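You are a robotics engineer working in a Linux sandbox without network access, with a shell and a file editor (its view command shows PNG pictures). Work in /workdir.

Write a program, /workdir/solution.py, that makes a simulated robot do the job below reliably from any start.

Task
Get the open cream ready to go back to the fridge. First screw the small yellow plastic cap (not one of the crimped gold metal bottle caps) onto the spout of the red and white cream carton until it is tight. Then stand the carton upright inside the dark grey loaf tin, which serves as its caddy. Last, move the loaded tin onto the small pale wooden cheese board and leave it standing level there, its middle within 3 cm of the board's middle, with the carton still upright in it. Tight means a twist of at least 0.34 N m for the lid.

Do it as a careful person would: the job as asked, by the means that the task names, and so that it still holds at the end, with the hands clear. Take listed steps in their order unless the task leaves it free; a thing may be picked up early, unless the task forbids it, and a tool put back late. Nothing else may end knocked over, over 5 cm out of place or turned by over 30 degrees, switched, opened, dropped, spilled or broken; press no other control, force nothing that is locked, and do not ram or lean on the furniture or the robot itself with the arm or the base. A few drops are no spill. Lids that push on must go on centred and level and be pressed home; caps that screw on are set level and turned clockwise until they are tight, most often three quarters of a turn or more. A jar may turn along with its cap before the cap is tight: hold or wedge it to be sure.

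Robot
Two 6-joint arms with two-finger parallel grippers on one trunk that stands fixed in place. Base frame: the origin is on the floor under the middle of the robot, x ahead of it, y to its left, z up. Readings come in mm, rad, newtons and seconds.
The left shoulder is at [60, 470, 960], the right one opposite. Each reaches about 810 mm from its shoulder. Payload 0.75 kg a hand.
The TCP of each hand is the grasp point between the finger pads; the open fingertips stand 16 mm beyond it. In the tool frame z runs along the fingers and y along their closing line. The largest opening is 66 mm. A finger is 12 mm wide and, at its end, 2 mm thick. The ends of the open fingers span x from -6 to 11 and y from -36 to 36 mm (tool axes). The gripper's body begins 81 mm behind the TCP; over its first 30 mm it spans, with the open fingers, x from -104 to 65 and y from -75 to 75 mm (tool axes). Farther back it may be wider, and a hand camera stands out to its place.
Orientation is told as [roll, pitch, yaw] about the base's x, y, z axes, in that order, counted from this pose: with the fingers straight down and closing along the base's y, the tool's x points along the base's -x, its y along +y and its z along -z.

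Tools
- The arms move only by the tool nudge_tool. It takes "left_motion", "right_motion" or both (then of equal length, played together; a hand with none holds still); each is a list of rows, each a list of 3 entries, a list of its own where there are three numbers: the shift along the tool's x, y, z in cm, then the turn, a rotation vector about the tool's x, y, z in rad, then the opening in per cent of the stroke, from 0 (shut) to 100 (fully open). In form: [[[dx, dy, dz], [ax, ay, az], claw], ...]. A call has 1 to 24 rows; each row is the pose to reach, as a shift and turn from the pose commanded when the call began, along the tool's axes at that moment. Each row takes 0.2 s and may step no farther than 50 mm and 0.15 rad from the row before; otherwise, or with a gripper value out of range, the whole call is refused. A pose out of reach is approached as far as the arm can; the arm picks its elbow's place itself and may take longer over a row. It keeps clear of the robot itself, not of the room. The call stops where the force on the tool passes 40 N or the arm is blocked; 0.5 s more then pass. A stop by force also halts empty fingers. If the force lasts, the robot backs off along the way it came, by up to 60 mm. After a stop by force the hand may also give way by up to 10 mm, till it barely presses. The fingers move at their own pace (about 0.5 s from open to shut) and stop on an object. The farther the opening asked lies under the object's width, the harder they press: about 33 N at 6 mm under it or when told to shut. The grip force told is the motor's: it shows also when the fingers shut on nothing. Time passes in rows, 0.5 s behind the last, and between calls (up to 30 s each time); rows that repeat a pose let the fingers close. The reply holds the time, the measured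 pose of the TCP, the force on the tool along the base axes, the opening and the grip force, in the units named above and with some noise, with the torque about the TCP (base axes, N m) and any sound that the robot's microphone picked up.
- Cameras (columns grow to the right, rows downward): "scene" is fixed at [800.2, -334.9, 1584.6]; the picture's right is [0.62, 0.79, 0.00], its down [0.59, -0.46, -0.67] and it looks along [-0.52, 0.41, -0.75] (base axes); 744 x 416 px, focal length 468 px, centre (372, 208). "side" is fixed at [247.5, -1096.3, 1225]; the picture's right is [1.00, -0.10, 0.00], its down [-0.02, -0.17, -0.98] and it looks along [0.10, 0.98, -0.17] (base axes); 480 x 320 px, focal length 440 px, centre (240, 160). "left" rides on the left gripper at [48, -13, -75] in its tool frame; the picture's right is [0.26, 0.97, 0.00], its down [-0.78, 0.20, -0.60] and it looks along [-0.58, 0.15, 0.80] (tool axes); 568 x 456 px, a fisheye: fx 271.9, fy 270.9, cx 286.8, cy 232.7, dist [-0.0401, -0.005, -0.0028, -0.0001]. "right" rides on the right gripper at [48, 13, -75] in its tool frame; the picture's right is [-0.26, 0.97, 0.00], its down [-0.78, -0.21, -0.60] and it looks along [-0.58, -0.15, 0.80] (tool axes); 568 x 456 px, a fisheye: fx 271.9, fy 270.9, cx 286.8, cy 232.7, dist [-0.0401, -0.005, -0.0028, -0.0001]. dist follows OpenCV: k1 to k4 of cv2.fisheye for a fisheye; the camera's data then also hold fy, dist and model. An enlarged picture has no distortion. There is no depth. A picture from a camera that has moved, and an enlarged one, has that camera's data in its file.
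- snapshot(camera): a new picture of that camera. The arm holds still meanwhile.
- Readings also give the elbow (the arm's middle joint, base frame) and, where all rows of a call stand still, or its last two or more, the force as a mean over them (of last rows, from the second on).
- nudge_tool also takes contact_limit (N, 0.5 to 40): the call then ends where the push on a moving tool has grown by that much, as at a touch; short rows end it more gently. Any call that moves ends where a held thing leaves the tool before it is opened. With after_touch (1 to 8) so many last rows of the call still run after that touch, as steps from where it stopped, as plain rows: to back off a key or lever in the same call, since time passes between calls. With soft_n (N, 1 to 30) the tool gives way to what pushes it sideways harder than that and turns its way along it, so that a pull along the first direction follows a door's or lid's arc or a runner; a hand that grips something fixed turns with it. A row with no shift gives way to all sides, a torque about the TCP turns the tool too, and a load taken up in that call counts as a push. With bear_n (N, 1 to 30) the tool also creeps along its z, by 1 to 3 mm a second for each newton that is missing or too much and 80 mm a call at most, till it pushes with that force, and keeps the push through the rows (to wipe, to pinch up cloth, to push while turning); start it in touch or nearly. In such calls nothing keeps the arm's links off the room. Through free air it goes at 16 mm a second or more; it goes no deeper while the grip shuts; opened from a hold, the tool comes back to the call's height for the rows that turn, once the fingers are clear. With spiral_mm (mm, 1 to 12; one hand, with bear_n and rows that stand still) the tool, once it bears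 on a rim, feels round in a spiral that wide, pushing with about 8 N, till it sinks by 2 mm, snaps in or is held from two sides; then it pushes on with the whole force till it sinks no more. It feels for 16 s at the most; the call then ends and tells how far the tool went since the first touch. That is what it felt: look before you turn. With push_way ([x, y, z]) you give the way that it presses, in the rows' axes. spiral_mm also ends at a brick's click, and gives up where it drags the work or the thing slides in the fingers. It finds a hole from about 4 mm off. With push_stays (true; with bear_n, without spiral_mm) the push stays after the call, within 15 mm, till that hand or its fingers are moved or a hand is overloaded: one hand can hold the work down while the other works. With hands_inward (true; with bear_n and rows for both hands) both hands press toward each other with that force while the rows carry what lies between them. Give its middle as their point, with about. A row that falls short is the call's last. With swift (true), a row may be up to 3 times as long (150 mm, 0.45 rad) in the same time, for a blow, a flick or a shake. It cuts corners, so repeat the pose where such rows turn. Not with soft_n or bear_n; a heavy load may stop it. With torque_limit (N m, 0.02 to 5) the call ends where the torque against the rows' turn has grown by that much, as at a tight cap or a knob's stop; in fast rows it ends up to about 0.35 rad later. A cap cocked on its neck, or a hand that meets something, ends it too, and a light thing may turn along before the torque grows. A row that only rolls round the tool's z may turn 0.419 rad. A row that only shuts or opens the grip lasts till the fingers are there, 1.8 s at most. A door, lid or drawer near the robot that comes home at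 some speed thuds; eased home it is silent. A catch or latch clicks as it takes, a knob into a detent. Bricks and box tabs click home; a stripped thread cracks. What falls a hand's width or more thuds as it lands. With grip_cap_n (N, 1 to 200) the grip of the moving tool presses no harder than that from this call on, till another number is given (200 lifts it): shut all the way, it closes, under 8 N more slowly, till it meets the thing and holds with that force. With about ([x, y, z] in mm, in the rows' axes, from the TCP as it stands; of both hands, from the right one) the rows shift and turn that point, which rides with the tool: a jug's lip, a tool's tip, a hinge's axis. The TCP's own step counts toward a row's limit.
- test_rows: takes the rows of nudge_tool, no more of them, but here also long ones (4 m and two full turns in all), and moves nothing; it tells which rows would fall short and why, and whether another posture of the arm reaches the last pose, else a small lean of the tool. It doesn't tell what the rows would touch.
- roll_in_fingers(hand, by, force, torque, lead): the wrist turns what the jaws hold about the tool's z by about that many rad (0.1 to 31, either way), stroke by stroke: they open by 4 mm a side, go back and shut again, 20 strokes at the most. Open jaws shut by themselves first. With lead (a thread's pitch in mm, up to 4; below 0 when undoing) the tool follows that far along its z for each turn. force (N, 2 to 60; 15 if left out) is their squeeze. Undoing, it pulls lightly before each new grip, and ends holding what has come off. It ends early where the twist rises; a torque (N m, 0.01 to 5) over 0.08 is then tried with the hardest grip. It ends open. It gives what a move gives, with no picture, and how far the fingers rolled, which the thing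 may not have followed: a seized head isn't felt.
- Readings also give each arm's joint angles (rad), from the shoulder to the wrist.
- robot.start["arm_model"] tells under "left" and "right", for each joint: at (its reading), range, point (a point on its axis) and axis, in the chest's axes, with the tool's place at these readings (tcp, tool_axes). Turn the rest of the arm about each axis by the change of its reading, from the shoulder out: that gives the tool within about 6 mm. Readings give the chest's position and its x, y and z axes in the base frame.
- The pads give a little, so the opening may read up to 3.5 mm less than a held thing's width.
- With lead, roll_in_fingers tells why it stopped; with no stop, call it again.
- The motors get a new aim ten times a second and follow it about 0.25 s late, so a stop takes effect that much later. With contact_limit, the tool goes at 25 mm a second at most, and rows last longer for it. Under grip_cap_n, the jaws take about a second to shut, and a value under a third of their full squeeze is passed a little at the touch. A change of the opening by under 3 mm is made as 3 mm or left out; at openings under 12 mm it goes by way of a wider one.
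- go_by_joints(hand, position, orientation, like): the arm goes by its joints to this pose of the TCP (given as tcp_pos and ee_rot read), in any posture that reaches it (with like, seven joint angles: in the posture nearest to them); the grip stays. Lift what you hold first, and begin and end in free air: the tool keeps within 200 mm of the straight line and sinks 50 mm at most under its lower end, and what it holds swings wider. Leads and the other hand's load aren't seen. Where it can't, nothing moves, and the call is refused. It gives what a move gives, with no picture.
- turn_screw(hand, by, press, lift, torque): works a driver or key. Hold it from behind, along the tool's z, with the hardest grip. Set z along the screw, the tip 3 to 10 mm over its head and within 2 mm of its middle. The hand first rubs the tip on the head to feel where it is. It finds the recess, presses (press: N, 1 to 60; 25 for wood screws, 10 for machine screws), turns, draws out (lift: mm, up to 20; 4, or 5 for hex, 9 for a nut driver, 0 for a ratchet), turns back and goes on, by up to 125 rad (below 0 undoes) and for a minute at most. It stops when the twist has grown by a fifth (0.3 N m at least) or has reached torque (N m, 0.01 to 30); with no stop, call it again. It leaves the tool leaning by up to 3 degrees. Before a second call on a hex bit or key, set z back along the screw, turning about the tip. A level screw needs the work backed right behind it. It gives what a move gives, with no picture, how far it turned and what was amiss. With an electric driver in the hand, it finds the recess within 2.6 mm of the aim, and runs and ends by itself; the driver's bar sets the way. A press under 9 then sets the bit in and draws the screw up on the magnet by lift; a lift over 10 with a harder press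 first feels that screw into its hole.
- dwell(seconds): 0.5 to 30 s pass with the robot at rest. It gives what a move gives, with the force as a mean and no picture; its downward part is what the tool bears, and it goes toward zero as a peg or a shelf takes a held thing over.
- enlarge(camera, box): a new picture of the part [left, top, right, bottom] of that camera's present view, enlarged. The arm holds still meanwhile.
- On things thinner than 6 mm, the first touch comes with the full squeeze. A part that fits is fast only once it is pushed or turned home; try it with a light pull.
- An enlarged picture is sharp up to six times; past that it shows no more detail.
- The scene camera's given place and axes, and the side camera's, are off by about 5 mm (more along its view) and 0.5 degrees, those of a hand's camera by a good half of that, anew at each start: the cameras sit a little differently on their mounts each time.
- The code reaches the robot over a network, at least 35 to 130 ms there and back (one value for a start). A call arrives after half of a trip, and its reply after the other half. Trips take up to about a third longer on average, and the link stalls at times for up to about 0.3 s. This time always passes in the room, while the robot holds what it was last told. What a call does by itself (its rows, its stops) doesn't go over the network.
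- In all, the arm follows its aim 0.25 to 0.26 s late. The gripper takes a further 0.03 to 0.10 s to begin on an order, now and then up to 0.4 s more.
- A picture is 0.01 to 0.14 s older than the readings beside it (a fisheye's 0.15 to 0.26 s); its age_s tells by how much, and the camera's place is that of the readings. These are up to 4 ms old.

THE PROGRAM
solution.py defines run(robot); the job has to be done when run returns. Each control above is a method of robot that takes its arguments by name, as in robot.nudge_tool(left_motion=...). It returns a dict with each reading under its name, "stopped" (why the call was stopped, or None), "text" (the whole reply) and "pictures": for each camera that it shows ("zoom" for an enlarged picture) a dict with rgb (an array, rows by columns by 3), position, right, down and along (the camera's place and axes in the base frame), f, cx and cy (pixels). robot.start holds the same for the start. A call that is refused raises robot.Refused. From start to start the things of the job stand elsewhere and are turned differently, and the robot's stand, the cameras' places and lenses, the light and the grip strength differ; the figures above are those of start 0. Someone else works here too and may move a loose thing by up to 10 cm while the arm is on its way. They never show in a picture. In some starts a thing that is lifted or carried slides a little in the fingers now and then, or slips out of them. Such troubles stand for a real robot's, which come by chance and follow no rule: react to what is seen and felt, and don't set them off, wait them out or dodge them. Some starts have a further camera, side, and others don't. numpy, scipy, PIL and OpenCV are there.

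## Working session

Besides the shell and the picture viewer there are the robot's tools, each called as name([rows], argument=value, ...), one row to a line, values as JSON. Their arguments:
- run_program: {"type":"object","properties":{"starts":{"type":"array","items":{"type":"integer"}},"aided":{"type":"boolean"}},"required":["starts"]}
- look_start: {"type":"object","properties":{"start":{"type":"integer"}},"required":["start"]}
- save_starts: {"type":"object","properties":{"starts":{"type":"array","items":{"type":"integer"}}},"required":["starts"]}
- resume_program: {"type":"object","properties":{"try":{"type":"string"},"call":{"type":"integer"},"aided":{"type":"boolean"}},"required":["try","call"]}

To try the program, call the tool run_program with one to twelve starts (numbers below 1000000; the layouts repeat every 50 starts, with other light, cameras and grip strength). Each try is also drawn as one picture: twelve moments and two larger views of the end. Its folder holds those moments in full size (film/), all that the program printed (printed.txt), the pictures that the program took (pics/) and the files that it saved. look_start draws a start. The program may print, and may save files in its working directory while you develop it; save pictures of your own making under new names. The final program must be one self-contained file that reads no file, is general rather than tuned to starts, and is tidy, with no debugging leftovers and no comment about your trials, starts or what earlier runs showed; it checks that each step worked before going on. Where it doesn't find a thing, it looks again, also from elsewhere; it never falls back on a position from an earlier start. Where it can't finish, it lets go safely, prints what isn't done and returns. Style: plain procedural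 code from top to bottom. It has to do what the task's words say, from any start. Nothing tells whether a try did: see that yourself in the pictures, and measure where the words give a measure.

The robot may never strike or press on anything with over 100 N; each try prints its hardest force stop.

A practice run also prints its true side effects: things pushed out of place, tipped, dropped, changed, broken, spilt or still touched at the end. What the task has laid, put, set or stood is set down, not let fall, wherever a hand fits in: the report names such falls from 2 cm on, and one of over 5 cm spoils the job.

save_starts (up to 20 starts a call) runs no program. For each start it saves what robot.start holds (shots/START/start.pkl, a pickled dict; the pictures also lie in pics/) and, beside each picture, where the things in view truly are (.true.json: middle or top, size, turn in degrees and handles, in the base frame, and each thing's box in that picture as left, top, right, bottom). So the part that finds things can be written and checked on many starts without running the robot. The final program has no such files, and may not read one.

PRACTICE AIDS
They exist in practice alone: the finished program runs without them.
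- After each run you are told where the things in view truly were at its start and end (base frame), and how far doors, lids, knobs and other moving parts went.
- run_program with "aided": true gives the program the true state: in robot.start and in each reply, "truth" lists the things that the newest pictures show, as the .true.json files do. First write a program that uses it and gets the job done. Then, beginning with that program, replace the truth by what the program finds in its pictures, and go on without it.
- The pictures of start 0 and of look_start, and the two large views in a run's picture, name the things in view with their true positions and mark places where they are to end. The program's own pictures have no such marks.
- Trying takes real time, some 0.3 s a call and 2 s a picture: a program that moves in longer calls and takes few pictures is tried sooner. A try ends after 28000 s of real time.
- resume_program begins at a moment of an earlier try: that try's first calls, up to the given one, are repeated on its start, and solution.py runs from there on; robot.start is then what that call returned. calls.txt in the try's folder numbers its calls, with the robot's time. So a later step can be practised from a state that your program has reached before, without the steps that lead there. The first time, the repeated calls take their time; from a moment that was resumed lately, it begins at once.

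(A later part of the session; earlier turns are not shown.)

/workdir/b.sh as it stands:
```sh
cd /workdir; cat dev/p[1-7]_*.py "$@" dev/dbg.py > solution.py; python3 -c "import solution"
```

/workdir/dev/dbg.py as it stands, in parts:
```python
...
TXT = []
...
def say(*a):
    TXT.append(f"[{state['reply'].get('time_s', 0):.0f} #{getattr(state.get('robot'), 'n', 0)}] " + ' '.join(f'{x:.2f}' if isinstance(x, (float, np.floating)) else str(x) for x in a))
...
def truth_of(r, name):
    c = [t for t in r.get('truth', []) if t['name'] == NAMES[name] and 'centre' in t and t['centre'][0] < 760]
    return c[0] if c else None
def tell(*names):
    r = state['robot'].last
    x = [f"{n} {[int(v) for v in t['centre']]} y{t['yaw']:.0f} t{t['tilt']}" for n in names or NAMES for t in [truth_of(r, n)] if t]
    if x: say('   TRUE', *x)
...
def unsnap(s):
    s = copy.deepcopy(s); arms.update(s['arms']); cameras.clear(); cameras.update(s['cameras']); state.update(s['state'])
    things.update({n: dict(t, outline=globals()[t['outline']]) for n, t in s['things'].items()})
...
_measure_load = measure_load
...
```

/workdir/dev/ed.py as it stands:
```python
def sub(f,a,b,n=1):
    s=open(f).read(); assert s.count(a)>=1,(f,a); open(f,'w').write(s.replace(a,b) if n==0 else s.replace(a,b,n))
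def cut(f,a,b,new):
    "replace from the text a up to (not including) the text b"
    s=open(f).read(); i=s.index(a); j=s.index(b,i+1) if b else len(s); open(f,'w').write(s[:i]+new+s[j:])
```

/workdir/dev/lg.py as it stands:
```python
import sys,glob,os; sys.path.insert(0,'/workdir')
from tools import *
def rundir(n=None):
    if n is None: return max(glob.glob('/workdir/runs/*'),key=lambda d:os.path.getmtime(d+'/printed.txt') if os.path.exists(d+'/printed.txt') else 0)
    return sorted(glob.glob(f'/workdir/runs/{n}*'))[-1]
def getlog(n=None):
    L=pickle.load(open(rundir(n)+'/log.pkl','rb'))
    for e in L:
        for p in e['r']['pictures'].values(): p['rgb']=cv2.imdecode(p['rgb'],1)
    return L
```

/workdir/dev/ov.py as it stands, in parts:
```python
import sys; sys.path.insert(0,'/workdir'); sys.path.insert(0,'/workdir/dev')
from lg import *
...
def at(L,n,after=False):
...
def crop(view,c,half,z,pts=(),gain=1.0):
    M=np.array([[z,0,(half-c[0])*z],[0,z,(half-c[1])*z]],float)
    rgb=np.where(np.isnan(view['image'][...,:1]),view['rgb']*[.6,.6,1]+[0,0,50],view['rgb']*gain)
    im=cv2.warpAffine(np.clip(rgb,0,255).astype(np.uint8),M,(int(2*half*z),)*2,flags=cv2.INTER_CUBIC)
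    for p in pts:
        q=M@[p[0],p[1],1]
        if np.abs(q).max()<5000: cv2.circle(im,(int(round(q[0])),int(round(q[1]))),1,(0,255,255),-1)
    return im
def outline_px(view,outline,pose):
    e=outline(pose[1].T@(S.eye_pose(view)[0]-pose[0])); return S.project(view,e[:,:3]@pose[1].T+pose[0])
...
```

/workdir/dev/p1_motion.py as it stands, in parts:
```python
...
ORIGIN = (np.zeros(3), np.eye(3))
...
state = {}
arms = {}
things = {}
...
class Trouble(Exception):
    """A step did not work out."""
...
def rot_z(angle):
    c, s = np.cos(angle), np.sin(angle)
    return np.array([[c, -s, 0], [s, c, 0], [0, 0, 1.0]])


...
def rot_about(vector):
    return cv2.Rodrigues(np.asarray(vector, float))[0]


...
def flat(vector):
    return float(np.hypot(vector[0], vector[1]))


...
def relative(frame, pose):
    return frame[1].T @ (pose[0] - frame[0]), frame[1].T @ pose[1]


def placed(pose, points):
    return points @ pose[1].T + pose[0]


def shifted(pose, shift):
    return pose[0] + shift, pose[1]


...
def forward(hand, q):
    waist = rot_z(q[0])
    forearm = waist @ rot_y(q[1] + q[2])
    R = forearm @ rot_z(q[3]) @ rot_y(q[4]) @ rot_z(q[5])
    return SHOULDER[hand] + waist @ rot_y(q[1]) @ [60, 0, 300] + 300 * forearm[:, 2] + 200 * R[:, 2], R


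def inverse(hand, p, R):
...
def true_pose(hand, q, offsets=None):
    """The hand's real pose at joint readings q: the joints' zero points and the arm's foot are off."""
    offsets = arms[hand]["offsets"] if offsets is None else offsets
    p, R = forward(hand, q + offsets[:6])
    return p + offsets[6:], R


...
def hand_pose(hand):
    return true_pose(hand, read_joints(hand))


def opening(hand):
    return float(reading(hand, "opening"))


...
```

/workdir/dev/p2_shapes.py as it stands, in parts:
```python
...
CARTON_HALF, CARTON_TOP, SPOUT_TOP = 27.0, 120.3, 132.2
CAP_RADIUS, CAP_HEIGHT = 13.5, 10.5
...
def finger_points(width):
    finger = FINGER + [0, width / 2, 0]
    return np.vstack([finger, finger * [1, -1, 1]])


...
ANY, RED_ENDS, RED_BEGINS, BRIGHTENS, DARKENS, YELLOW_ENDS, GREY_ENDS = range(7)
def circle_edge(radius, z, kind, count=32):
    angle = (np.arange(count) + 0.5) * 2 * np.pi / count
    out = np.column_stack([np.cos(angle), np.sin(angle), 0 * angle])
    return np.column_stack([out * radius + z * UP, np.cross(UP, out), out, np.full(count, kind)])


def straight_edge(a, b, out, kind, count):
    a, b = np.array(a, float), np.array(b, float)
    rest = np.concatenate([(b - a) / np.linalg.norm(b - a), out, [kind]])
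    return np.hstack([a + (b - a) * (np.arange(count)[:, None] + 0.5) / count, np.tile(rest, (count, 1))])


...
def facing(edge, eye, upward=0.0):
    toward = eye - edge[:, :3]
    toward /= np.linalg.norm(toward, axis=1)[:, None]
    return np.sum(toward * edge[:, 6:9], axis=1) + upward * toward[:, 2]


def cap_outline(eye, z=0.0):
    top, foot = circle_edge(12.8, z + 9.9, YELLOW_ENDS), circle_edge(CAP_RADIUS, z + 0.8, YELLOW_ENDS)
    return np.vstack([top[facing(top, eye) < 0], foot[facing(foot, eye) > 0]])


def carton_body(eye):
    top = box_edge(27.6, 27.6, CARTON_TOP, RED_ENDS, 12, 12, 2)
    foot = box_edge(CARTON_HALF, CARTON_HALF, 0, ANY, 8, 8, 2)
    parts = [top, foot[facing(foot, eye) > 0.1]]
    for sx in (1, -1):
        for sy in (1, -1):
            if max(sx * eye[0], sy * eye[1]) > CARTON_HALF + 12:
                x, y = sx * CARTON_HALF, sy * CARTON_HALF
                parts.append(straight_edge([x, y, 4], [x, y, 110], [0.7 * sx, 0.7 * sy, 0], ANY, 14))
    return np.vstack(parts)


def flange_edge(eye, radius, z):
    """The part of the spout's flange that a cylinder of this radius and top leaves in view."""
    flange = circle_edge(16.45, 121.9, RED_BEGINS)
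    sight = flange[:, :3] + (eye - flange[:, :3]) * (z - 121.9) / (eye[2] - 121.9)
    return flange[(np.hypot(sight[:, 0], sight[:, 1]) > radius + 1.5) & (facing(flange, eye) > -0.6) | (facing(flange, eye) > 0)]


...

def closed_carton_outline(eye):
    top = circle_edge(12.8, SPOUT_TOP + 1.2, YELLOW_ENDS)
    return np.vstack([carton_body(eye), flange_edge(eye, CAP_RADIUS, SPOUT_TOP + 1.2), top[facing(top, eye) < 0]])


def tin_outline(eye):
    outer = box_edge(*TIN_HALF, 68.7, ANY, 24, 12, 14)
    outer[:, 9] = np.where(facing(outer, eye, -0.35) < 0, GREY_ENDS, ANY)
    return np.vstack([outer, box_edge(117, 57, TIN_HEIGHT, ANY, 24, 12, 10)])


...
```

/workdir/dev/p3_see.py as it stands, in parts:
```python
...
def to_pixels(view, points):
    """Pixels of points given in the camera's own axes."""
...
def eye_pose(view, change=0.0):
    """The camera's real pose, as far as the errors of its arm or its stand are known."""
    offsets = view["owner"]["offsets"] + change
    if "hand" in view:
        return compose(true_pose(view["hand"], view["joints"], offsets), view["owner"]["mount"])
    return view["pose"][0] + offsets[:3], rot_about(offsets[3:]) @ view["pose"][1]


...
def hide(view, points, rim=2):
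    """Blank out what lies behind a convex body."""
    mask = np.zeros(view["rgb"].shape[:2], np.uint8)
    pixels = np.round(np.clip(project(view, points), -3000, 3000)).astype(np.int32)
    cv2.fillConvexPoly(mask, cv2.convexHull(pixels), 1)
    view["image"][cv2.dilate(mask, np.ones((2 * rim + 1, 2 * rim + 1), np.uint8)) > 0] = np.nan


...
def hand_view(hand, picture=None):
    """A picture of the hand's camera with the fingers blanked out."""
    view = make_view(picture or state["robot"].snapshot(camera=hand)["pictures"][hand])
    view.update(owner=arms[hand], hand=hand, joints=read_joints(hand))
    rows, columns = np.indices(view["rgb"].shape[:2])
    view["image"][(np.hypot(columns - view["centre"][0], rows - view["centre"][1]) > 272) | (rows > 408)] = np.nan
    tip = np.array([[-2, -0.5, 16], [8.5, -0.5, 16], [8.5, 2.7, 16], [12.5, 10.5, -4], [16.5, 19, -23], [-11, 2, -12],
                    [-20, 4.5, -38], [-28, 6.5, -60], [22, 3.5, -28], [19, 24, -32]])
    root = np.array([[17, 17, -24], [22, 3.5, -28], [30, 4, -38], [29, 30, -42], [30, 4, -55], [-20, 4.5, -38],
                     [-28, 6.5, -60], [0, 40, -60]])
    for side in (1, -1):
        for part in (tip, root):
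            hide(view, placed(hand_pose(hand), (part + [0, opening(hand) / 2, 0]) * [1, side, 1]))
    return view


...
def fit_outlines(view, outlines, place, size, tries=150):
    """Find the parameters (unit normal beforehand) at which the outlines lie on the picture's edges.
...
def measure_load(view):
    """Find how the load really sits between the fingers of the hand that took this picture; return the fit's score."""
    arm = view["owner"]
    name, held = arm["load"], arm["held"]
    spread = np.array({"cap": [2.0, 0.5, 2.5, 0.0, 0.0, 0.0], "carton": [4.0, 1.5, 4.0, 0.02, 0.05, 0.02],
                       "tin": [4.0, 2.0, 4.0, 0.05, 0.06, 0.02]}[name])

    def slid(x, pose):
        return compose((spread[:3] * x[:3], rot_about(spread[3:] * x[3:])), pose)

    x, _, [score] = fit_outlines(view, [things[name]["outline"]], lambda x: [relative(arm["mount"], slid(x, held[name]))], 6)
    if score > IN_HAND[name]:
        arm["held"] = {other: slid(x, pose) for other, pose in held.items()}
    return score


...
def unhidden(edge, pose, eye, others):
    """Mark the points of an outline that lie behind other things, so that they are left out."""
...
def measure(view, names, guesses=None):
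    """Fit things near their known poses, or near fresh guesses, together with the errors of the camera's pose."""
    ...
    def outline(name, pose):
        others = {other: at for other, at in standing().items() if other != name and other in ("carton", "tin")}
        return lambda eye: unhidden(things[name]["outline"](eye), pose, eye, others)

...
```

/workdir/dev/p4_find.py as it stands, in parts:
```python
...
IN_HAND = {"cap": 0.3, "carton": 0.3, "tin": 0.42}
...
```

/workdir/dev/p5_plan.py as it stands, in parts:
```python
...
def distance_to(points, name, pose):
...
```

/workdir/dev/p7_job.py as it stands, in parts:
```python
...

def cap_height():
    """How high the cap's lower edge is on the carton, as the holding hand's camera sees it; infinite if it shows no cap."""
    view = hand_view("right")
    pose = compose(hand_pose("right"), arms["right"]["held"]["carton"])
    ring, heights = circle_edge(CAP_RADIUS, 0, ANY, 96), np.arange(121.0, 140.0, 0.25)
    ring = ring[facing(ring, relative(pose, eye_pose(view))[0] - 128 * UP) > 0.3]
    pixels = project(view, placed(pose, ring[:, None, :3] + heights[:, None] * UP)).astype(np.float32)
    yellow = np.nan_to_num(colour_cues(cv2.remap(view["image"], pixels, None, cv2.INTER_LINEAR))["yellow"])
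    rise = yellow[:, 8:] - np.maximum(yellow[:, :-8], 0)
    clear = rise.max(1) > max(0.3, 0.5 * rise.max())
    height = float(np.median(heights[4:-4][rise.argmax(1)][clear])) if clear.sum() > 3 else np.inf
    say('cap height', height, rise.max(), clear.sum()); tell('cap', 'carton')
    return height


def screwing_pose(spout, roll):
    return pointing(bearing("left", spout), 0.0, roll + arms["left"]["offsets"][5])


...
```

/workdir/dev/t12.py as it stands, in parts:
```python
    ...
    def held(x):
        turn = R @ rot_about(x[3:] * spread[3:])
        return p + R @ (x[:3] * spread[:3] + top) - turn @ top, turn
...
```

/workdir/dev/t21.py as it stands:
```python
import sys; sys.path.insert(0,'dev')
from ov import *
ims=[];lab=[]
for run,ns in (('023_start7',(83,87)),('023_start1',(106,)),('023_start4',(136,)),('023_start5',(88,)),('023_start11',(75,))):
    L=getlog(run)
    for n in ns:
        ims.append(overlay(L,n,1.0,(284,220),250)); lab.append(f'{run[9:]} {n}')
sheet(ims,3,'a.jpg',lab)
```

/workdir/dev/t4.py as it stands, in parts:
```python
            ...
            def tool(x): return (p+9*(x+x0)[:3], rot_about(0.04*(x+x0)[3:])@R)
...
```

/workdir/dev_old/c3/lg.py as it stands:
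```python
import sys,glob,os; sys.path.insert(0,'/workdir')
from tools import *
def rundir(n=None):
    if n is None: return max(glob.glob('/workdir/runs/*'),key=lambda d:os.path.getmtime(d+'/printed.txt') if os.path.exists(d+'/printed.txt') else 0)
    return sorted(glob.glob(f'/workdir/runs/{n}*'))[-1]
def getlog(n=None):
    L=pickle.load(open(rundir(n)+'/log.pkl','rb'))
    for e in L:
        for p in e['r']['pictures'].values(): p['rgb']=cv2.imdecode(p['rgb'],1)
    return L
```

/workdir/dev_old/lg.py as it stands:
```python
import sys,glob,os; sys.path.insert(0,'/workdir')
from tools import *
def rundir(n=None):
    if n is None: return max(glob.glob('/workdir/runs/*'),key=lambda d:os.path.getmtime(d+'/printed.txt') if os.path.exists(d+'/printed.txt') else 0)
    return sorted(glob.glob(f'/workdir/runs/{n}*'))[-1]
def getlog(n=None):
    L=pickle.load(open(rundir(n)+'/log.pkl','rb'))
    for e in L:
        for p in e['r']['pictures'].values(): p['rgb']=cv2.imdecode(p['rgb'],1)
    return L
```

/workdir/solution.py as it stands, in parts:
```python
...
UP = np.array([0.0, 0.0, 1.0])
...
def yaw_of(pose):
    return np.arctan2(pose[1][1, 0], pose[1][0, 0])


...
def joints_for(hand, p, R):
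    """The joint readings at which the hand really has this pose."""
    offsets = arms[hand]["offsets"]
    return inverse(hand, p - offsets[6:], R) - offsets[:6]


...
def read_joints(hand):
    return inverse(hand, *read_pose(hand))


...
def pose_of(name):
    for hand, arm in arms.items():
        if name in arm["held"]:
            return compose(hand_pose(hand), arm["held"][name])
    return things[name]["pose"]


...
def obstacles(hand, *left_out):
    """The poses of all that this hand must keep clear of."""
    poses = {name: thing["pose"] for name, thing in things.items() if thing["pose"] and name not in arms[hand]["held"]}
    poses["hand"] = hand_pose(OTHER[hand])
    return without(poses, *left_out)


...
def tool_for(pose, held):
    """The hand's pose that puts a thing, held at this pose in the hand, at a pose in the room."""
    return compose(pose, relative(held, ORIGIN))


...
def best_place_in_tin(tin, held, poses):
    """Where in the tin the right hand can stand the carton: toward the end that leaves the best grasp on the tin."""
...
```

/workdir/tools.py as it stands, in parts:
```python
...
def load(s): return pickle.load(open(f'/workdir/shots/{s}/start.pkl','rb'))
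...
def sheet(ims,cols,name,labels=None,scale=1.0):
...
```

View /workdir/v/a.jpg

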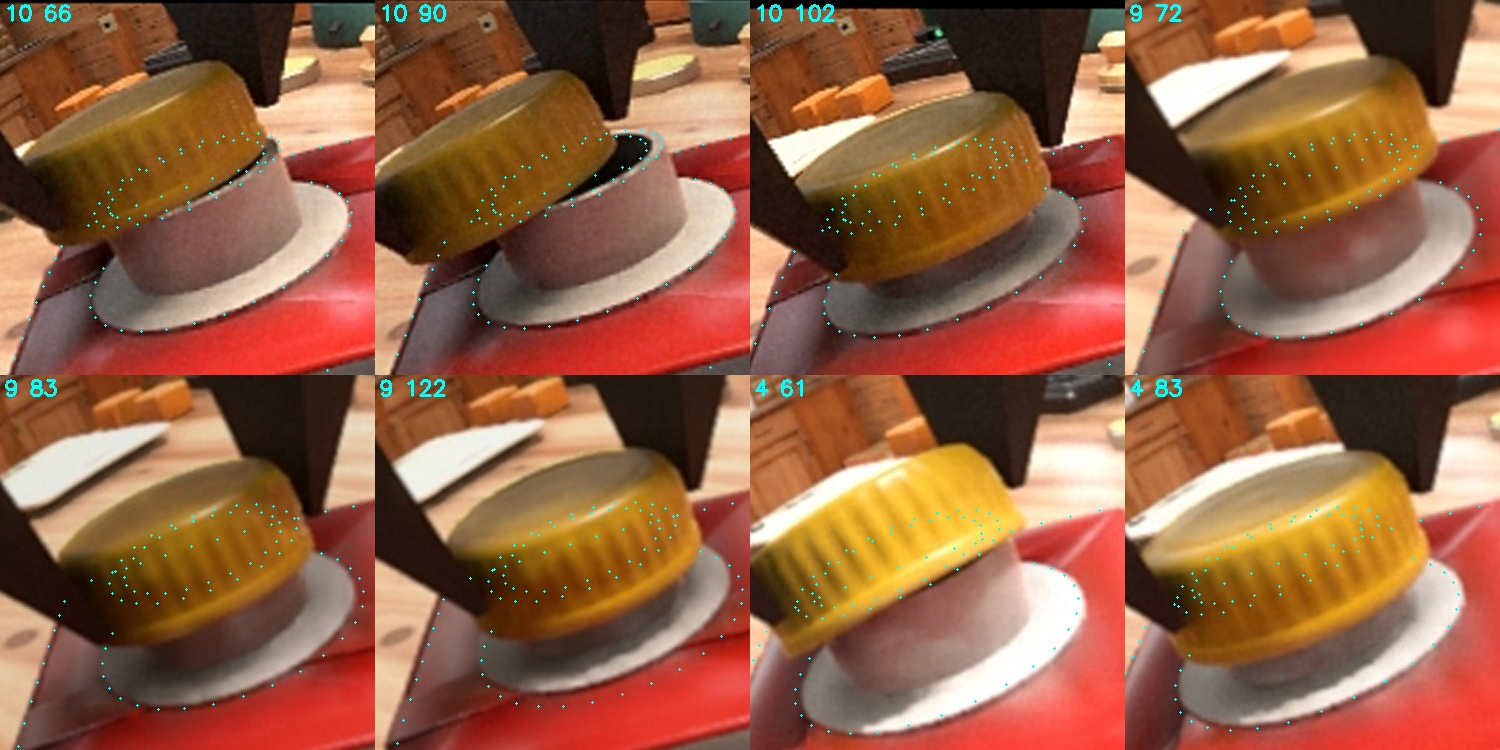

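```bash
cd /workdir; python3 - <<'E'
import pickle
for run,ns in (('023_start7',(83,87)),('023_start1',(106,)),('023_start4',(136,)),('023_start5',(88,)),('023_start11',(75,))):
    L=pickle.load(open(f'runs/{run}/log.pkl','rb'))
    for n in ns: print(run,n,[(e['n'],e['name'],e['kw'].get('camera')) for e in L[n-1:n+2]])
E
```

```text
023_start7 83 [(82, 'nudge_tool', None), (83, 'snapshot', 'right'), (84, 'nudge_tool', None)]
023_start7 87 [(86, 'nudge_tool', None), (87, 'snapshot', 'right'), (88, 'nudge_tool', None)]
023_start1 106 [(105, 'nudge_tool', None), (106, 'snapshot', 'right'), (107, 'snapshot', 'scene')]
023_start4 136 [(135, 'nudge_tool', None), (136, 'snapshot', 'right'), (137, 'snapshot', 'scene')]
023_start5 88 [(87, 'nudge_tool', None), (88, 'snapshot', 'right'), (89, 'snapshot', 'scene')]
023_start11 75 [(74, 'nudge_tool', None), (75, 'snapshot', 'right'), (76, 'snapshot', 'scene')]
```

```bash
cd /workdir; sed -i "s|    return sorted(glob.glob(f'/workdir/runs/{n}\*'))\[-1\]|    return sorted(glob.glob(f'/workdir/runs/{n}*'))[0]|" dev/lg.py; grep -n sorted dev/lg.py; rm v/a.jpg; python3 dev/t21.py
```

```text
5:    return sorted(glob.glob(f'/workdir/runs/{n}*'))[0]
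```

View /workdir/v/a.jpg

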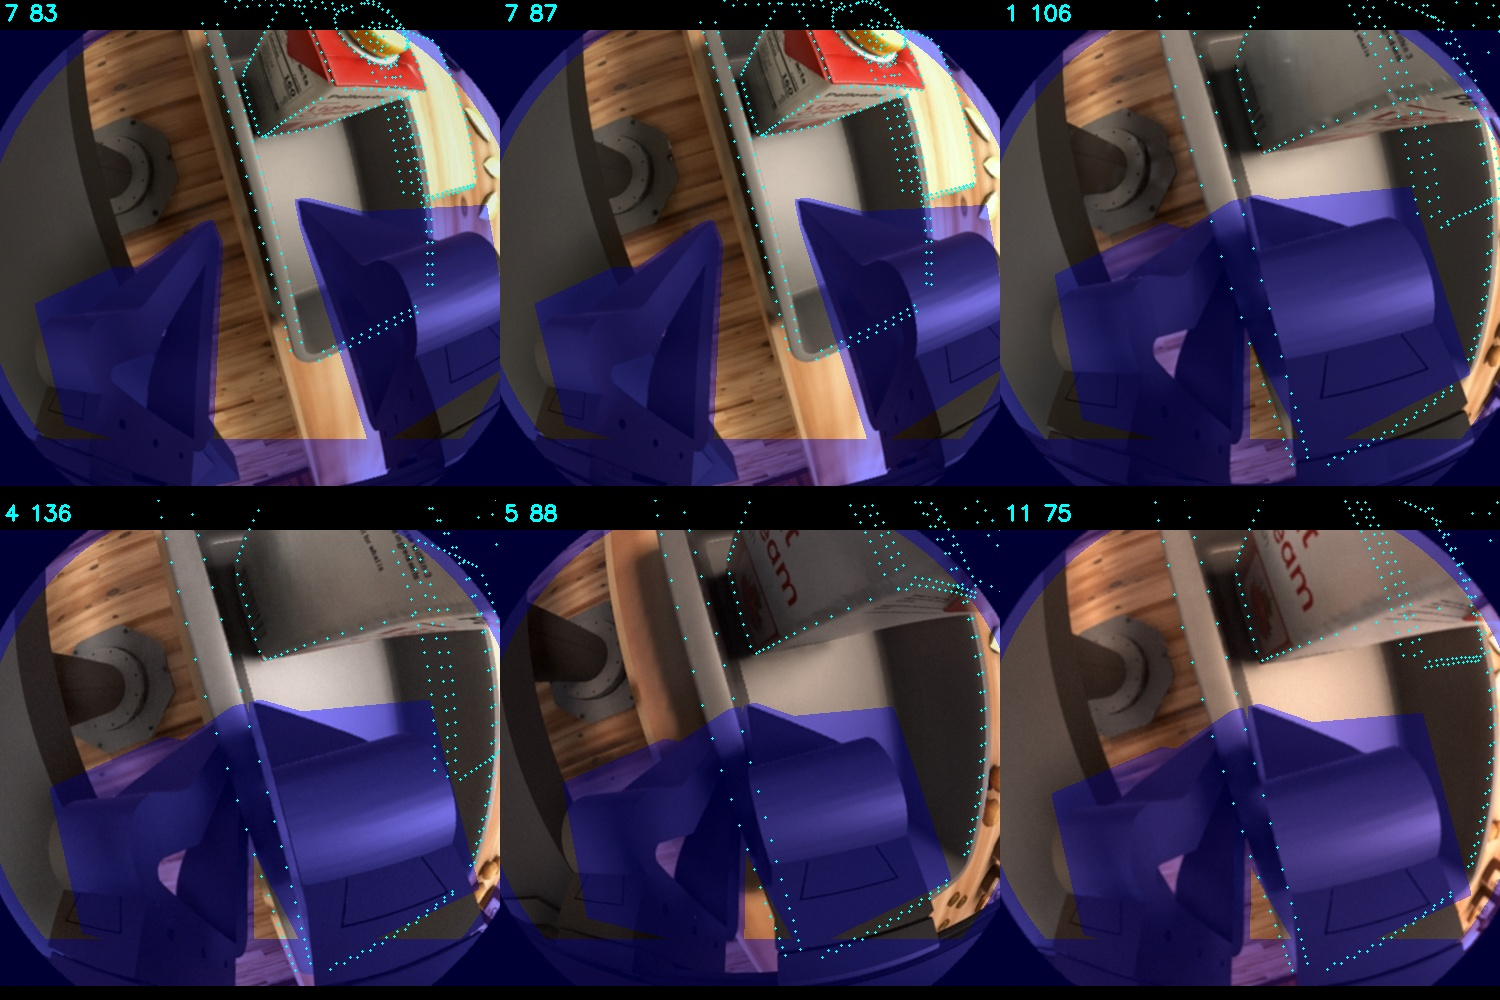

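```bash
cd /workdir; cat > dev/t22.py <<'E'
import sys,re; sys.path.insert(0,'dev')
from ov import *
last=[]
def agreement(edge, match, seen):
    weights = seen * (1 - edge[:, 3:5].T ** 2)
    overall = match[seen].sum() / max(seen.sum(), 1)
    parts=(weights @ match + 3 * overall) / (weights.sum(1) + 3)
    last[:]=[f'{parts[1]:.2f}/{parts[0]:.2f} n{int(weights[1].sum())}/{int(weights[0].sum())}']
    return float(parts.min() * min(1.0, seen.mean() / 0.4))
S.agreement=agreement
for s in (0,1,4,5,6,7,8,10,11,13):
    L=getlog(f'023_start{s}'); T=open(f'runs/023_start{s}/trace.txt').read()
    n=int(re.findall(r'#(\d+)\] close on tin',T)[-1]); out=''
    for k in (n-3,n-1):
        v=at(L,k); r=S.measure(v,['tin']); out+=f" | {r['score']['tin']:.2f} {last[0]}"
        S.things['tin']['pose']=S.shifted(S.things['tin']['pose'],[0,40,0]); r=S.measure(v,['tin']); out+=f" (off {r['score']['tin']:.2f})"
    v=at(L,n+3); h=v['hand']; arm=S.arms[h]; held=arm['held']
    pose=held['tin']; rider=S.relative(pose,held['carton'])
    S.things['tin']['outline']=lambda eye: S.unhidden(S.tin_outline(eye),S.ORIGIN,eye,{'carton':rider})
    S.IN_HAND['tin']=0; q=S._measure_load(v); b=arm['held']['tin']
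    print(s,out,f'| held {q:.2f}',last[0],np.round(b[0]-pose[0],1),np.round(np.degrees((S.hand_pose(h)[1]@b[1])[:2,2]),1),S.truth_of(L[n+3]['r'],'tin')['tilt'])
E
python3 dev/t22.py
```

```text
0  | 0.46 0.46/0.64 n62/5 (off 0.50) | 0.52 0.52/0.75 n58/4 (off 0.30) | held 0.39 0.48/0.39 n48/11 [ 4.9  4.9 -2.1] [-1.9 -2.4] 1
1  | 0.66 0.67/0.66 n58/4 (off 0.33) | 0.67 0.69/0.83 n52/4 (off 0.28) | held 0.28 0.53/0.28 n49/13 [-2.8  0.9 -4.1] [0.5 1.8] 1
4  | 0.50 0.50/0.72 n61/5 (off 0.23) | 0.62 0.62/0.81 n54/4 (off 0.32) | held 0.16 0.46/0.16 n46/9 [-2.  -0.3 -2.9] [0.4 1.8] 1
5  | 0.68 0.68/0.73 n63/3 (off 0.52) | 0.63 0.63/0.78 n56/4 (off 0.33) | held 0.30 0.58/0.30 n48/15 [-2.8  1.2 -2.5] [-0.9  0.2] 1
6  | 0.53 0.55/0.53 n73/3 (off 0.37) | 0.62 0.62/0.65 n64/4 (off 0.38) | held 0.58 0.58/0.70 n55/8 [2.7 0.7 0.3] [ 1.  -0.3] 1
7  | 0.43 0.43/0.64 n67/5 (off 0.40) | 0.46 0.46/0.74 n59/4 (off 0.32) | held 0.38 0.42/0.39 n49/7 [ 0.6  0.1 -3.3] [1.2 0.9] 1
8  | 0.52 0.52/0.71 n67/3 (off 0.54) | 0.70 0.70/0.79 n60/4 (off 0.38) | held 0.55 0.77/0.55 n50/11 [ 0.2  1.  -0.8] [ 0.5 -0.5] 0
10  | 0.56 0.56/0.67 n62/4 (off 0.44) | 0.58 0.58/0.72 n57/4 (off 0.38) | held 0.32 0.67/0.32 n49/11 [-0.7  1.1 -0.5] [ 0.1 -0.4] 0
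11  | 0.48 0.48/0.62 n63/3 (off 0.30) | 0.61 0.61/0.74 n56/4 (off 0.32) | held 0.20 0.59/0.24 n44/4 [ 1.8  1.1 -1.3] [-0.  -0.5] 1
13  | 0.65 0.65/0.81 n57/4 (off 0.41) | 0.64 0.64/0.82 n53/6 (off 0.23) | held 0.19 0.45/0.19 n49/15 [-1.2  1.2 -2.9] [-0.4  0.9] 2
```

```bash
cd /workdir; cat > dev/t23.py <<'E'
import sys,re; sys.path.insert(0,'dev')
from ov import *
import pickle
np.set_printoptions(precision=0,suppress=True,linewidth=200)
for s,a,b in ((0,23,26),(3,21,25),(4,34,38),(9,8,11)):
    L=pickle.load(open(f'runs/023_start{s}/log.pkl','rb'))
    for n in range(a,b+1):
        e=L[n]; r=e['r']; t=S.truth_of(r,'tin')
        if 'left_tcp_pos' in r: print(s,n,r['time_s'],[k for k in e['kw']][0][:5],'L',np.array(r['left_tcp_pos']),'R',np.array(r['right_tcp_pos']),'elb',np.array(r['right_elbow']),t and t['centre'])
E
python3 dev/t23.py
```

```text
0 23 38.5 left_ L [ 328.  189. 1030.] R [ 289. -345. 1089.] elb [  12. -498. 1261.] [359.0, -64.0, 895.0]
0 24 41.2 left_ L [ 286.  345. 1092.] R [ 289. -345. 1089.] elb [  12. -498. 1261.] [359.0, -64.0, 895.0]
0 25 46.6 right L [ 286.  345. 1092.] R [274.  48. 989.] elb [  77. -244. 1166.] [397.0, -32.0, 895.0]
0 26 48.5 right L [ 286.  345. 1092.] R [271. 105. 971.] elb [  79. -245. 1166.] [397.0, -32.0, 895.0]
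3 21 37.5 left_ L [ 355.  164. 1035.] R [ 288. -341. 1092.] elb [   5. -501. 1259.] [374.0, -36.0, 895.0]
3 22 40.0 left_ L [ 290.  341. 1091.] R [ 288. -341. 1092.] elb [   5. -501. 1259.] [374.0, -36.0, 895.0]
3 23 45.5 right L [ 290.  341. 1091.] R [279.  48. 986.] elb [  81. -249. 1170.] [369.0, -59.0, 895.0]
3 24 47.3 right L [ 290.  341. 1091.] R [278. 104. 971.] elb [  83. -248. 1170.] [362.0, -88.0, 895.0]
4 34 61.9 left_ L [ 301.  130. 1017.] R [ 290. -348. 1092.] elb [  12. -501. 1260.] [355.0, -58.0, 895.0]
4 35 65.4 left_ L [ 290.  341. 1090.] R [ 290. -348. 1092.] elb [  12. -501. 1260.] [355.0, -58.0, 895.0]
4 36 70.8 right L [ 290.  341. 1090.] R [ 269.   38. 1005.] elb [  76. -269. 1190.] [366.0, -116.0, 895.0]
4 37 72.9 right L [ 290.  341. 1090.] R [256. 124. 976.] elb [  87. -268. 1188.] [368.0, -127.0, 895.0]
9 9 16.4 left_ L [ 288.  341. 1091.] R [ 289. -347. 1092.] elb [   3. -503. 1259.] [376.0, 116.0, 895.0]
9 10 21.0 right L [ 288.  341. 1091.] R [293.  65. 967.] elb [ 128. -312. 1213.] [394.0, 167.0, 895.0]
```

```bash
cd /workdir; cat > dev/t24.py <<'E'
import sys,re; sys.path.insert(0,'dev')
from ov import *
import pickle
np.set_printoptions(precision=0,suppress=True,linewidth=200)
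for s,n in ((0,25),(3,23),(4,36),(9,10)):
    L=pickle.load(open(f'runs/023_start{s}/log.pkl','rb')); e=L[n]; S.unsnap(e['snap']); S.state['reply']=[x['r'] for x in L[:n] if 'left_opening' in x['r']][-1]
    p0,R0=S.forward('right',S.arms['right']['aim']); tin=S.things['tin']['pose']; out=[]
    for sh,rv,c in e['kw']['right_motion']:
        q=S.inverse('right',p0+R0@np.array(sh)*10,R0@S.rot_about(rv))+S.JOINT_SAG; tool=S.true_pose('right',q)
        out.append((int(S.distance_to(S.placed(tool,np.vstack([S.HAND_BODY,S.finger_points(66)])),'tin',tin)),int(np.linalg.norm(tool[0]-tin[0]-35*S.UP))))
    print(s,out)
E
python3 dev/t24.py
```

```text
0 [(178, 334), (167, 319), (158, 305), (149, 290), (140, 275), (133, 260), (125, 246), (114, 233), (106, 220), (101, 207), (97, 195), (92, 184), (88, 174), (84, 165), (80, 156), (76, 151), (72, 146), (68, 144), (60, 141), (56, 143), (52, 146), (48, 151), (45, 158), (61, 177)]
3 [(201, 362), (189, 346), (179, 332), (168, 316), (159, 301), (150, 286), (141, 271), (127, 257), (115, 243), (105, 229), (98, 216), (94, 203), (90, 192), (85, 181), (81, 169), (77, 161), (73, 154), (69, 148), (61, 142), (57, 140), (53, 140), (50, 142), (46, 146), (44, 152)]
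4 [(184, 341), (173, 326), (164, 313), (155, 298), (146, 284), (138, 270), (131, 256), (122, 243), (112, 230), (105, 217), (101, 205), (97, 194), (93, 183), (89, 171), (85, 163), (81, 155), (77, 149), (74, 145), (66, 139), (62, 137), (58, 138), (54, 140), (69, 157), (66, 162)]
9 [(323, 495), (296, 469), (270, 444), (245, 419), (220, 395), (197, 370), (173, 346), (150, 322), (128, 298), (108, 274), (90, 251), (74, 228), (60, 205), (52, 183), (45, 161), (39, 141), (32, 122), (29, 114), (29, 114), (36, 119)]
```

```bash
cd /workdir; cat > dev/t25.py <<'E'
import sys,re; sys.path.insert(0,'dev')
from ov import *
from solution import *
for s,n in ((3,69),(9,210)):
    L=getlog(f'023_start{s}'); at(L,n,True)
    tin=things['tin']['pose']; held=arms['right']['held']['carton']
    m,goal=best_place_in_tin(tin,held,obstacles('right')); tool=tool_for(goal,held)
    print(s,m,goal[0],np.degrees(yaw_of(goal)),np.degrees(yaw_of(pose_of('carton'))),'now',read_joints('right'),'goal',joints_for('right',*shifted(tool,86*UP)),joints_for('right',*tool))
    print(tool[1][:,2],hand_pose('right')[1][:,2])
E
python3 dev/t25.py
```

```text
3 1.2800000000000002 [372.24 -91.08 864.  ] 89.73185404652055 25.318543274539593 now [ 1.36  0.84  1.03 -1.35  0.86 -1.48] goal [0.51 0.11 1.96 1.48 0.95 1.18] [0.51 0.28 2.06 1.68 0.95 0.84]
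[ 0.    0.94 -0.35] [ 0.85  0.4  -0.35]
9 1.0199749488391798 [ 388.11 -182.93  864.  ] 89.38657480845484 48.125724254115624 now [ 1.24  0.63  1.41 -1.78  0.35 -1.24] goal [0.26 0.01 2.08 1.3  1.12 1.15] [0.26 0.19 2.19 1.44 1.07 0.83]
[ 0.01  0.93 -0.38] [ 0.62  0.69 -0.37]
```

```bash
cd /workdir; for s in 0 1 3 4 5 6 7 8 9 10 11 13; do grep "   turn" runs/023_start$s/trace.txt | awk -v s=$s 'NR==1{a=$5} {b=$4" "$5} END{printf "%s: %s -> %s | ",s,a,b}'; done; echo; cat > /tmp/e4.py <<'E'
import sys; sys.path.insert(0,'/workdir/dev')
from ed import *
f='dev/p2_shapes.py'
cut(f,'def cap_outline','def carton_body','''def cap_outline(eye):
    top, foot = circle_edge(12.8, 9.9, YELLOW_ENDS), circle_edge(CAP_RADIUS, 0.8, YELLOW_ENDS)
    return np.vstack([top[facing(top, eye) < 0], foot[facing(foot, eye) > 0]])


def cap_side_outline(eye):
    """The cap as seen from close by and nearly level with it."""
    top, foot = circle_edge(12.6, CAP_HEIGHT - 0.2, YELLOW_ENDS), circle_edge(CAP_RADIUS, 0.3, YELLOW_ENDS, 64)
    parts = [top[facing(top, eye) < 0], foot[facing(foot, eye) > 0]]
    for side in (1, -1):
        out = rot_z(np.arctan2(eye[1], eye[0]) + side * np.arccos(CAP_RADIUS / flat(eye)))[:, 0]
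        parts.append(straight_edge(13.2 * out + 2 * UP, 13.2 * out + 8.5 * UP, out, YELLOW_ENDS, 8))
    return np.vstack(parts)


''')
cut(f,'def closed_carton_outline','def tin_outline','''def carton_outline(eye):
    """What shows of the carton with or without its cap."""
    return np.vstack([carton_body(eye), flange_edge(eye, CAP_RADIUS, SPOUT_TOP + 1.2)])


def closed_carton_outline(eye):
    top = circle_edge(12.8, SPOUT_TOP + 1.2, YELLOW_ENDS)
    return np.vstack([carton_outline(eye), top[facing(top, eye) < 0]])


''')
f='dev/p3_see.py'
sub(f,'''    x, _, [score] = fit_outlines(view, [things[name]["outline"]], lambda x: [relative(arm["mount"], slid(x, held[name]))], 6)
''','''    def outline(eye):
        riders = {other: relative(held[name], pose) for other, pose in held.items() if other != name}
        return unhidden({"cap": cap_outline, "carton": carton_outline, "tin": tin_outline}[name](eye), ORIGIN, eye, riders)

    x, _, [score] = fit_outlines(view, [outline], lambda x: [relative(arm["mount"], slid(x, held[name]))], 6)
''')
sub(f,'[-28, 6.5, -60], [0, 40, -60]])','[-28, 6.5, -60], [0, 40, -60], [28, 60, -62]])')
f='dev/p7_job.py'
cut(f,'def cap_height','def screwing_pose','''def cap_from_spout(guess):
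    """Where the cap's lower edge is from the middle of the spout's rim, as the holding hand's camera sees both.

    None if it shows no cap near the guess."""
    view = hand_view("right")
    if measure_load(view) < IN_HAND["carton"]:
        raise Trouble("the carton does not sit in the hand as it should")
    p, R = pose_of("carton")
    spout, across = p + SPOUT_TOP * R[:, 2], hand_pose("left")[1][:, :2]
    if arms["left"]["load"]:
        tool = shifted(hand_pose("left"), spout + guess - pose_of("cap")[0])
        for finger in np.split(finger_points(opening("left")), 2):
            hide(view, placed(tool, finger[:18]), 0)

    def offset(x):
        return guess + across @ (x[:2] * [2.2, 1.2]) + 3.5 * x[2] * UP

    def place(x):
        return [relative(eye_pose(view), (spout + offset(x), rot_about(across @ (x[3:] * [0.03, 0.08])) @ R))]

    x, _, [score] = fit_outlines(view, [cap_side_outline], place, 5)
    say('cap from spout', offset(x), 'guess', guess, 'tilt', float(np.degrees(0.08 * x[4])), score); tell('cap', 'carton')
    state['dbg'] = (view, place(x), score)
    return offset(x) if score > IN_HAND["cap"] else None


''')
E
python3 /tmp/e4.py; sh b.sh; cat > dev/t26.py <<'E'
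import sys,re; sys.path.insert(0,'dev')
from ov import *
np.set_printoptions(precision=1,suppress=True,linewidth=200)
ims=[];lab=[]
for s in (0,1,3,4,5,6,7,8,9,10,11,13):
    L=getlog(f'023_start{s}'); T=open(f'runs/023_start{s}/trace.txt').read()
    for n,h in re.findall(r'#(\d+)\] cap height (\S+)',T):
        n=int(n); v=at(L,n); S.hand_view=(lambda hv,v: (lambda h,p=None: hv(h,p) if p else v))(getattr(S,'hv0',None) or S.__dict__.setdefault('hv0',S.hand_view),v)
        S.state['robot'].last=L[n]['r']
        o=S.cap_from_spout(np.array([0,0,-3.])); view,[pose],q=S.state['dbg']
        c,k=S.truth_of(L[n]['r'],'cap'),S.truth_of(L[n]['r'],'carton')
        print(s,n,'old %.1f'%(float(h)-132.2),o,'%.2f'%q,S.TXT[-2].split('tilt')[1][:6],'true',np.array(c['centre'])-k['centre']-[0,0,66.1+5.25],c['tilt'],k['tilt'],S.TXT[-3].split()[4])
        if (s,n) in ((10,66),(10,102),(9,83),(9,122),(4,61),(9,72)) or s in(1,6,11):
            e=S.cap_side_outline(-pose[1].T@pose[0]); px=S.to_pixels(view,S.placed(pose,e[:,:3]))
            ims.append(crop(view,px.mean(0)+[0,15],75,2.5,list(px)+list(outline_px(view,S.carton_outline,S.pose_of('carton'))))); lab.append(f'{s} {n}')
sheet(ims,4,'a.jpg',lab)
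E
rm v/a.jpg; python3 dev/t26.py
```

```text
0: 0.08 -> 94.56 0.54 | 1: 0.09 -> 128.28 0.54 | 3: 0.10 -> 109.46 0.50 | 4: 0.12 -> 112.87 0.52 | 5: 0.03 -> 96.58 0.52 | 6: 0.07 -> 115.63 0.58 | 7: 0.09 -> 93.07 0.50 | 8: 0.10 -> 97.23 0.61 | 9: 0.08 -> 112.83 0.54 | 10: 0.10 -> 99.76 0.55 | 11: 0.05 -> 107.19 0.54 | 13: 0.09 -> 100.55 0.51 | 
0 50 old -4.7 [-0.8 -1.1 -3.8] 0.60  -0.09 true [ 0.   0.  -4.3] 1 0 0.58
0 65 old -7.4 [-1.3 -1.4 -6. ] 0.63  -0.03 true [ 0.   0.  -7.3] 1 0 0.49
1 62 old -3.2 [-0.3 -1.  -3.8] 0.46  -1.25 true [-1.   2.  -4.3] 1 1 0.48
1 79 old -6.7 [-0.4 -0.6 -6.5] 0.73  2.34  true [ 1.   1.  -7.3] 1 1 0.49
3 48 old -4.2 [-1.  -1.1 -3.4] 0.57  -0.23 true [ 0.   0.  -4.3] 1 0 0.51
3 64 old -6.7 [-1.4 -1.3 -6.1] 0.75  0.46  true [ 0.   1.  -7.3] 1 1 0.53
4 61 old 1.6 [-0.4  0.6 -1.5] 0.56  11.33 true [-1.   3.  -3.3] 21 1 0.48
4 70 old 1.6 [-1.   0.2 -1.2] 0.58  11.54 true [-1.   2.  -3.3] 21 0 0.49
4 83 old -3.9 [-0.3 -0.9 -4.6] 0.52  2.18  true [-1.   1.  -4.3] 1 1 0.47
4 100 old -6.2 [-0.9 -1.4 -6.3] 0.55  1.59  true [ 0.   1.  -7.3] 1 1 0.46
5 49 old -3.8 [-0.4  0.4 -4.8] 0.64  -0.87 true [ 0.   0.  -5.3] 0 0 0.44
5 64 old -6.2 [-1.3 -2.2 -5.6] 0.58  0.68  true [ 1.   0.  -7.3] 1 1 0.47
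6 66 old -4.2 [-1.4 -0.6 -3.9] 0.60  -0.18 true [-1.   0.  -4.3] 0 0 0.48
6 83 old -6.9 [-1.2 -0.5 -6.8] 0.71  -1.24 true [ 0.   1.  -7.3] 0 0 0.41
7 47 old -4.7 [-0.8 -0.9 -3.8] 0.78  -0.37 true [ 0.   0.  -5.3] 0 0 0.50
7 62 old -6.7 [-1.  -1.  -6.1] 0.75  0.16  true [ 0.   0.  -6.3] 0 0 0.46
8 59 old -4.7 [-0.9 -1.6 -3.2] 0.58  -0.65 true [ 0.   0.  -4.3] 0 1 0.54
8 75 old -6.9 [-0.5 -1.4 -6.1] 0.64  1.15  true [ 0.   0.  -7.3] 0 0 0.52
9 72 old 2.1 [ 0.6 -1.4  0.8] 0.43  2.83  true [ 0.   3.  -0.3] 3 1 0.43
9 83 old -1.2 [-0.9 -0.4 -3.1] 0.58  4.60  true [-2.   2.  -3.3] 6 1 0.47
9 96 old -0.9 [-0.2 -0.1 -4.2] 0.53  -0.87 true [-1.   2.  -3.3] 2 2 0.43
9 109 old 3.6 [ 0.3 -2.3  1. ] 0.42  0.69  true [1.  2.  0.7] 2 2 0.40
9 122 old -1.9 [-0.9 -0.9 -3.9] 0.63  -0.28 true [ 0.   2.  -4.3] 1 1 0.47
9 135 old 4.8 [-0.6  1.8  0.2] 0.32  4.89  true [-1.   6.  -0.3] 8 1 0.46
9 147 old 5.1 [ 0.1 -0.5  0.9] 0.41  -0.27 true [-1.   4.   0.7] 3 2 0.42
9 189 old -3.4 [-0.5 -0.9 -4. ] 0.77  0.34  true [-2.   1.  -4.3] 1 1 0.43
9 205 old -6.9 [-0.7  0.4 -7.3] 0.78  -0.16 true [-1.   1.  -7.3] 1 1 0.39
10 66 old 2.3 None 0.30  0.48  true [ 0.   6.  -0.3] 2 0 0.47
10 77 old 2.3 [-0.3  1.1  0.6] 0.31  3.84  true [-1.   6.   0.7] 4 0 0.47
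10 90 old 2.3 [0.1 1.3 0.2] 0.31  0.74  true [-2.   7.  -0.3] 4 1 0.44
10 102 old -3.9 [-1.1 -1.2 -4.1] 0.58  0.80  true [-1.   1.  -4.3] 1 1 0.47
10 118 old -6.2 [-1.2 -0.1 -6.9] 0.57  -0.05 true [ 0.   1.  -7.3] 1 1 0.41
11 34 old -3.2 [-0.6 -0.2 -4.2] 0.50  -2.32 true [-1.   1.  -4.3] 1 1 0.45
11 50 old -6.6 [-0.4  0.7 -7.5] 0.56  1.07  true [ 0.   0.  -7.3] 0 0 0.41
13 48 old -4.2 [-0.2 -0.4 -4.2] 0.65  -2.03 true [ 0.   0.  -4.3] 1 1 0.48
13 64 old -7.2 [-1.7 -1.  -6. ] 0.66  0.37  true [ 0.   0.  -7.3] 1 1 0.49
```

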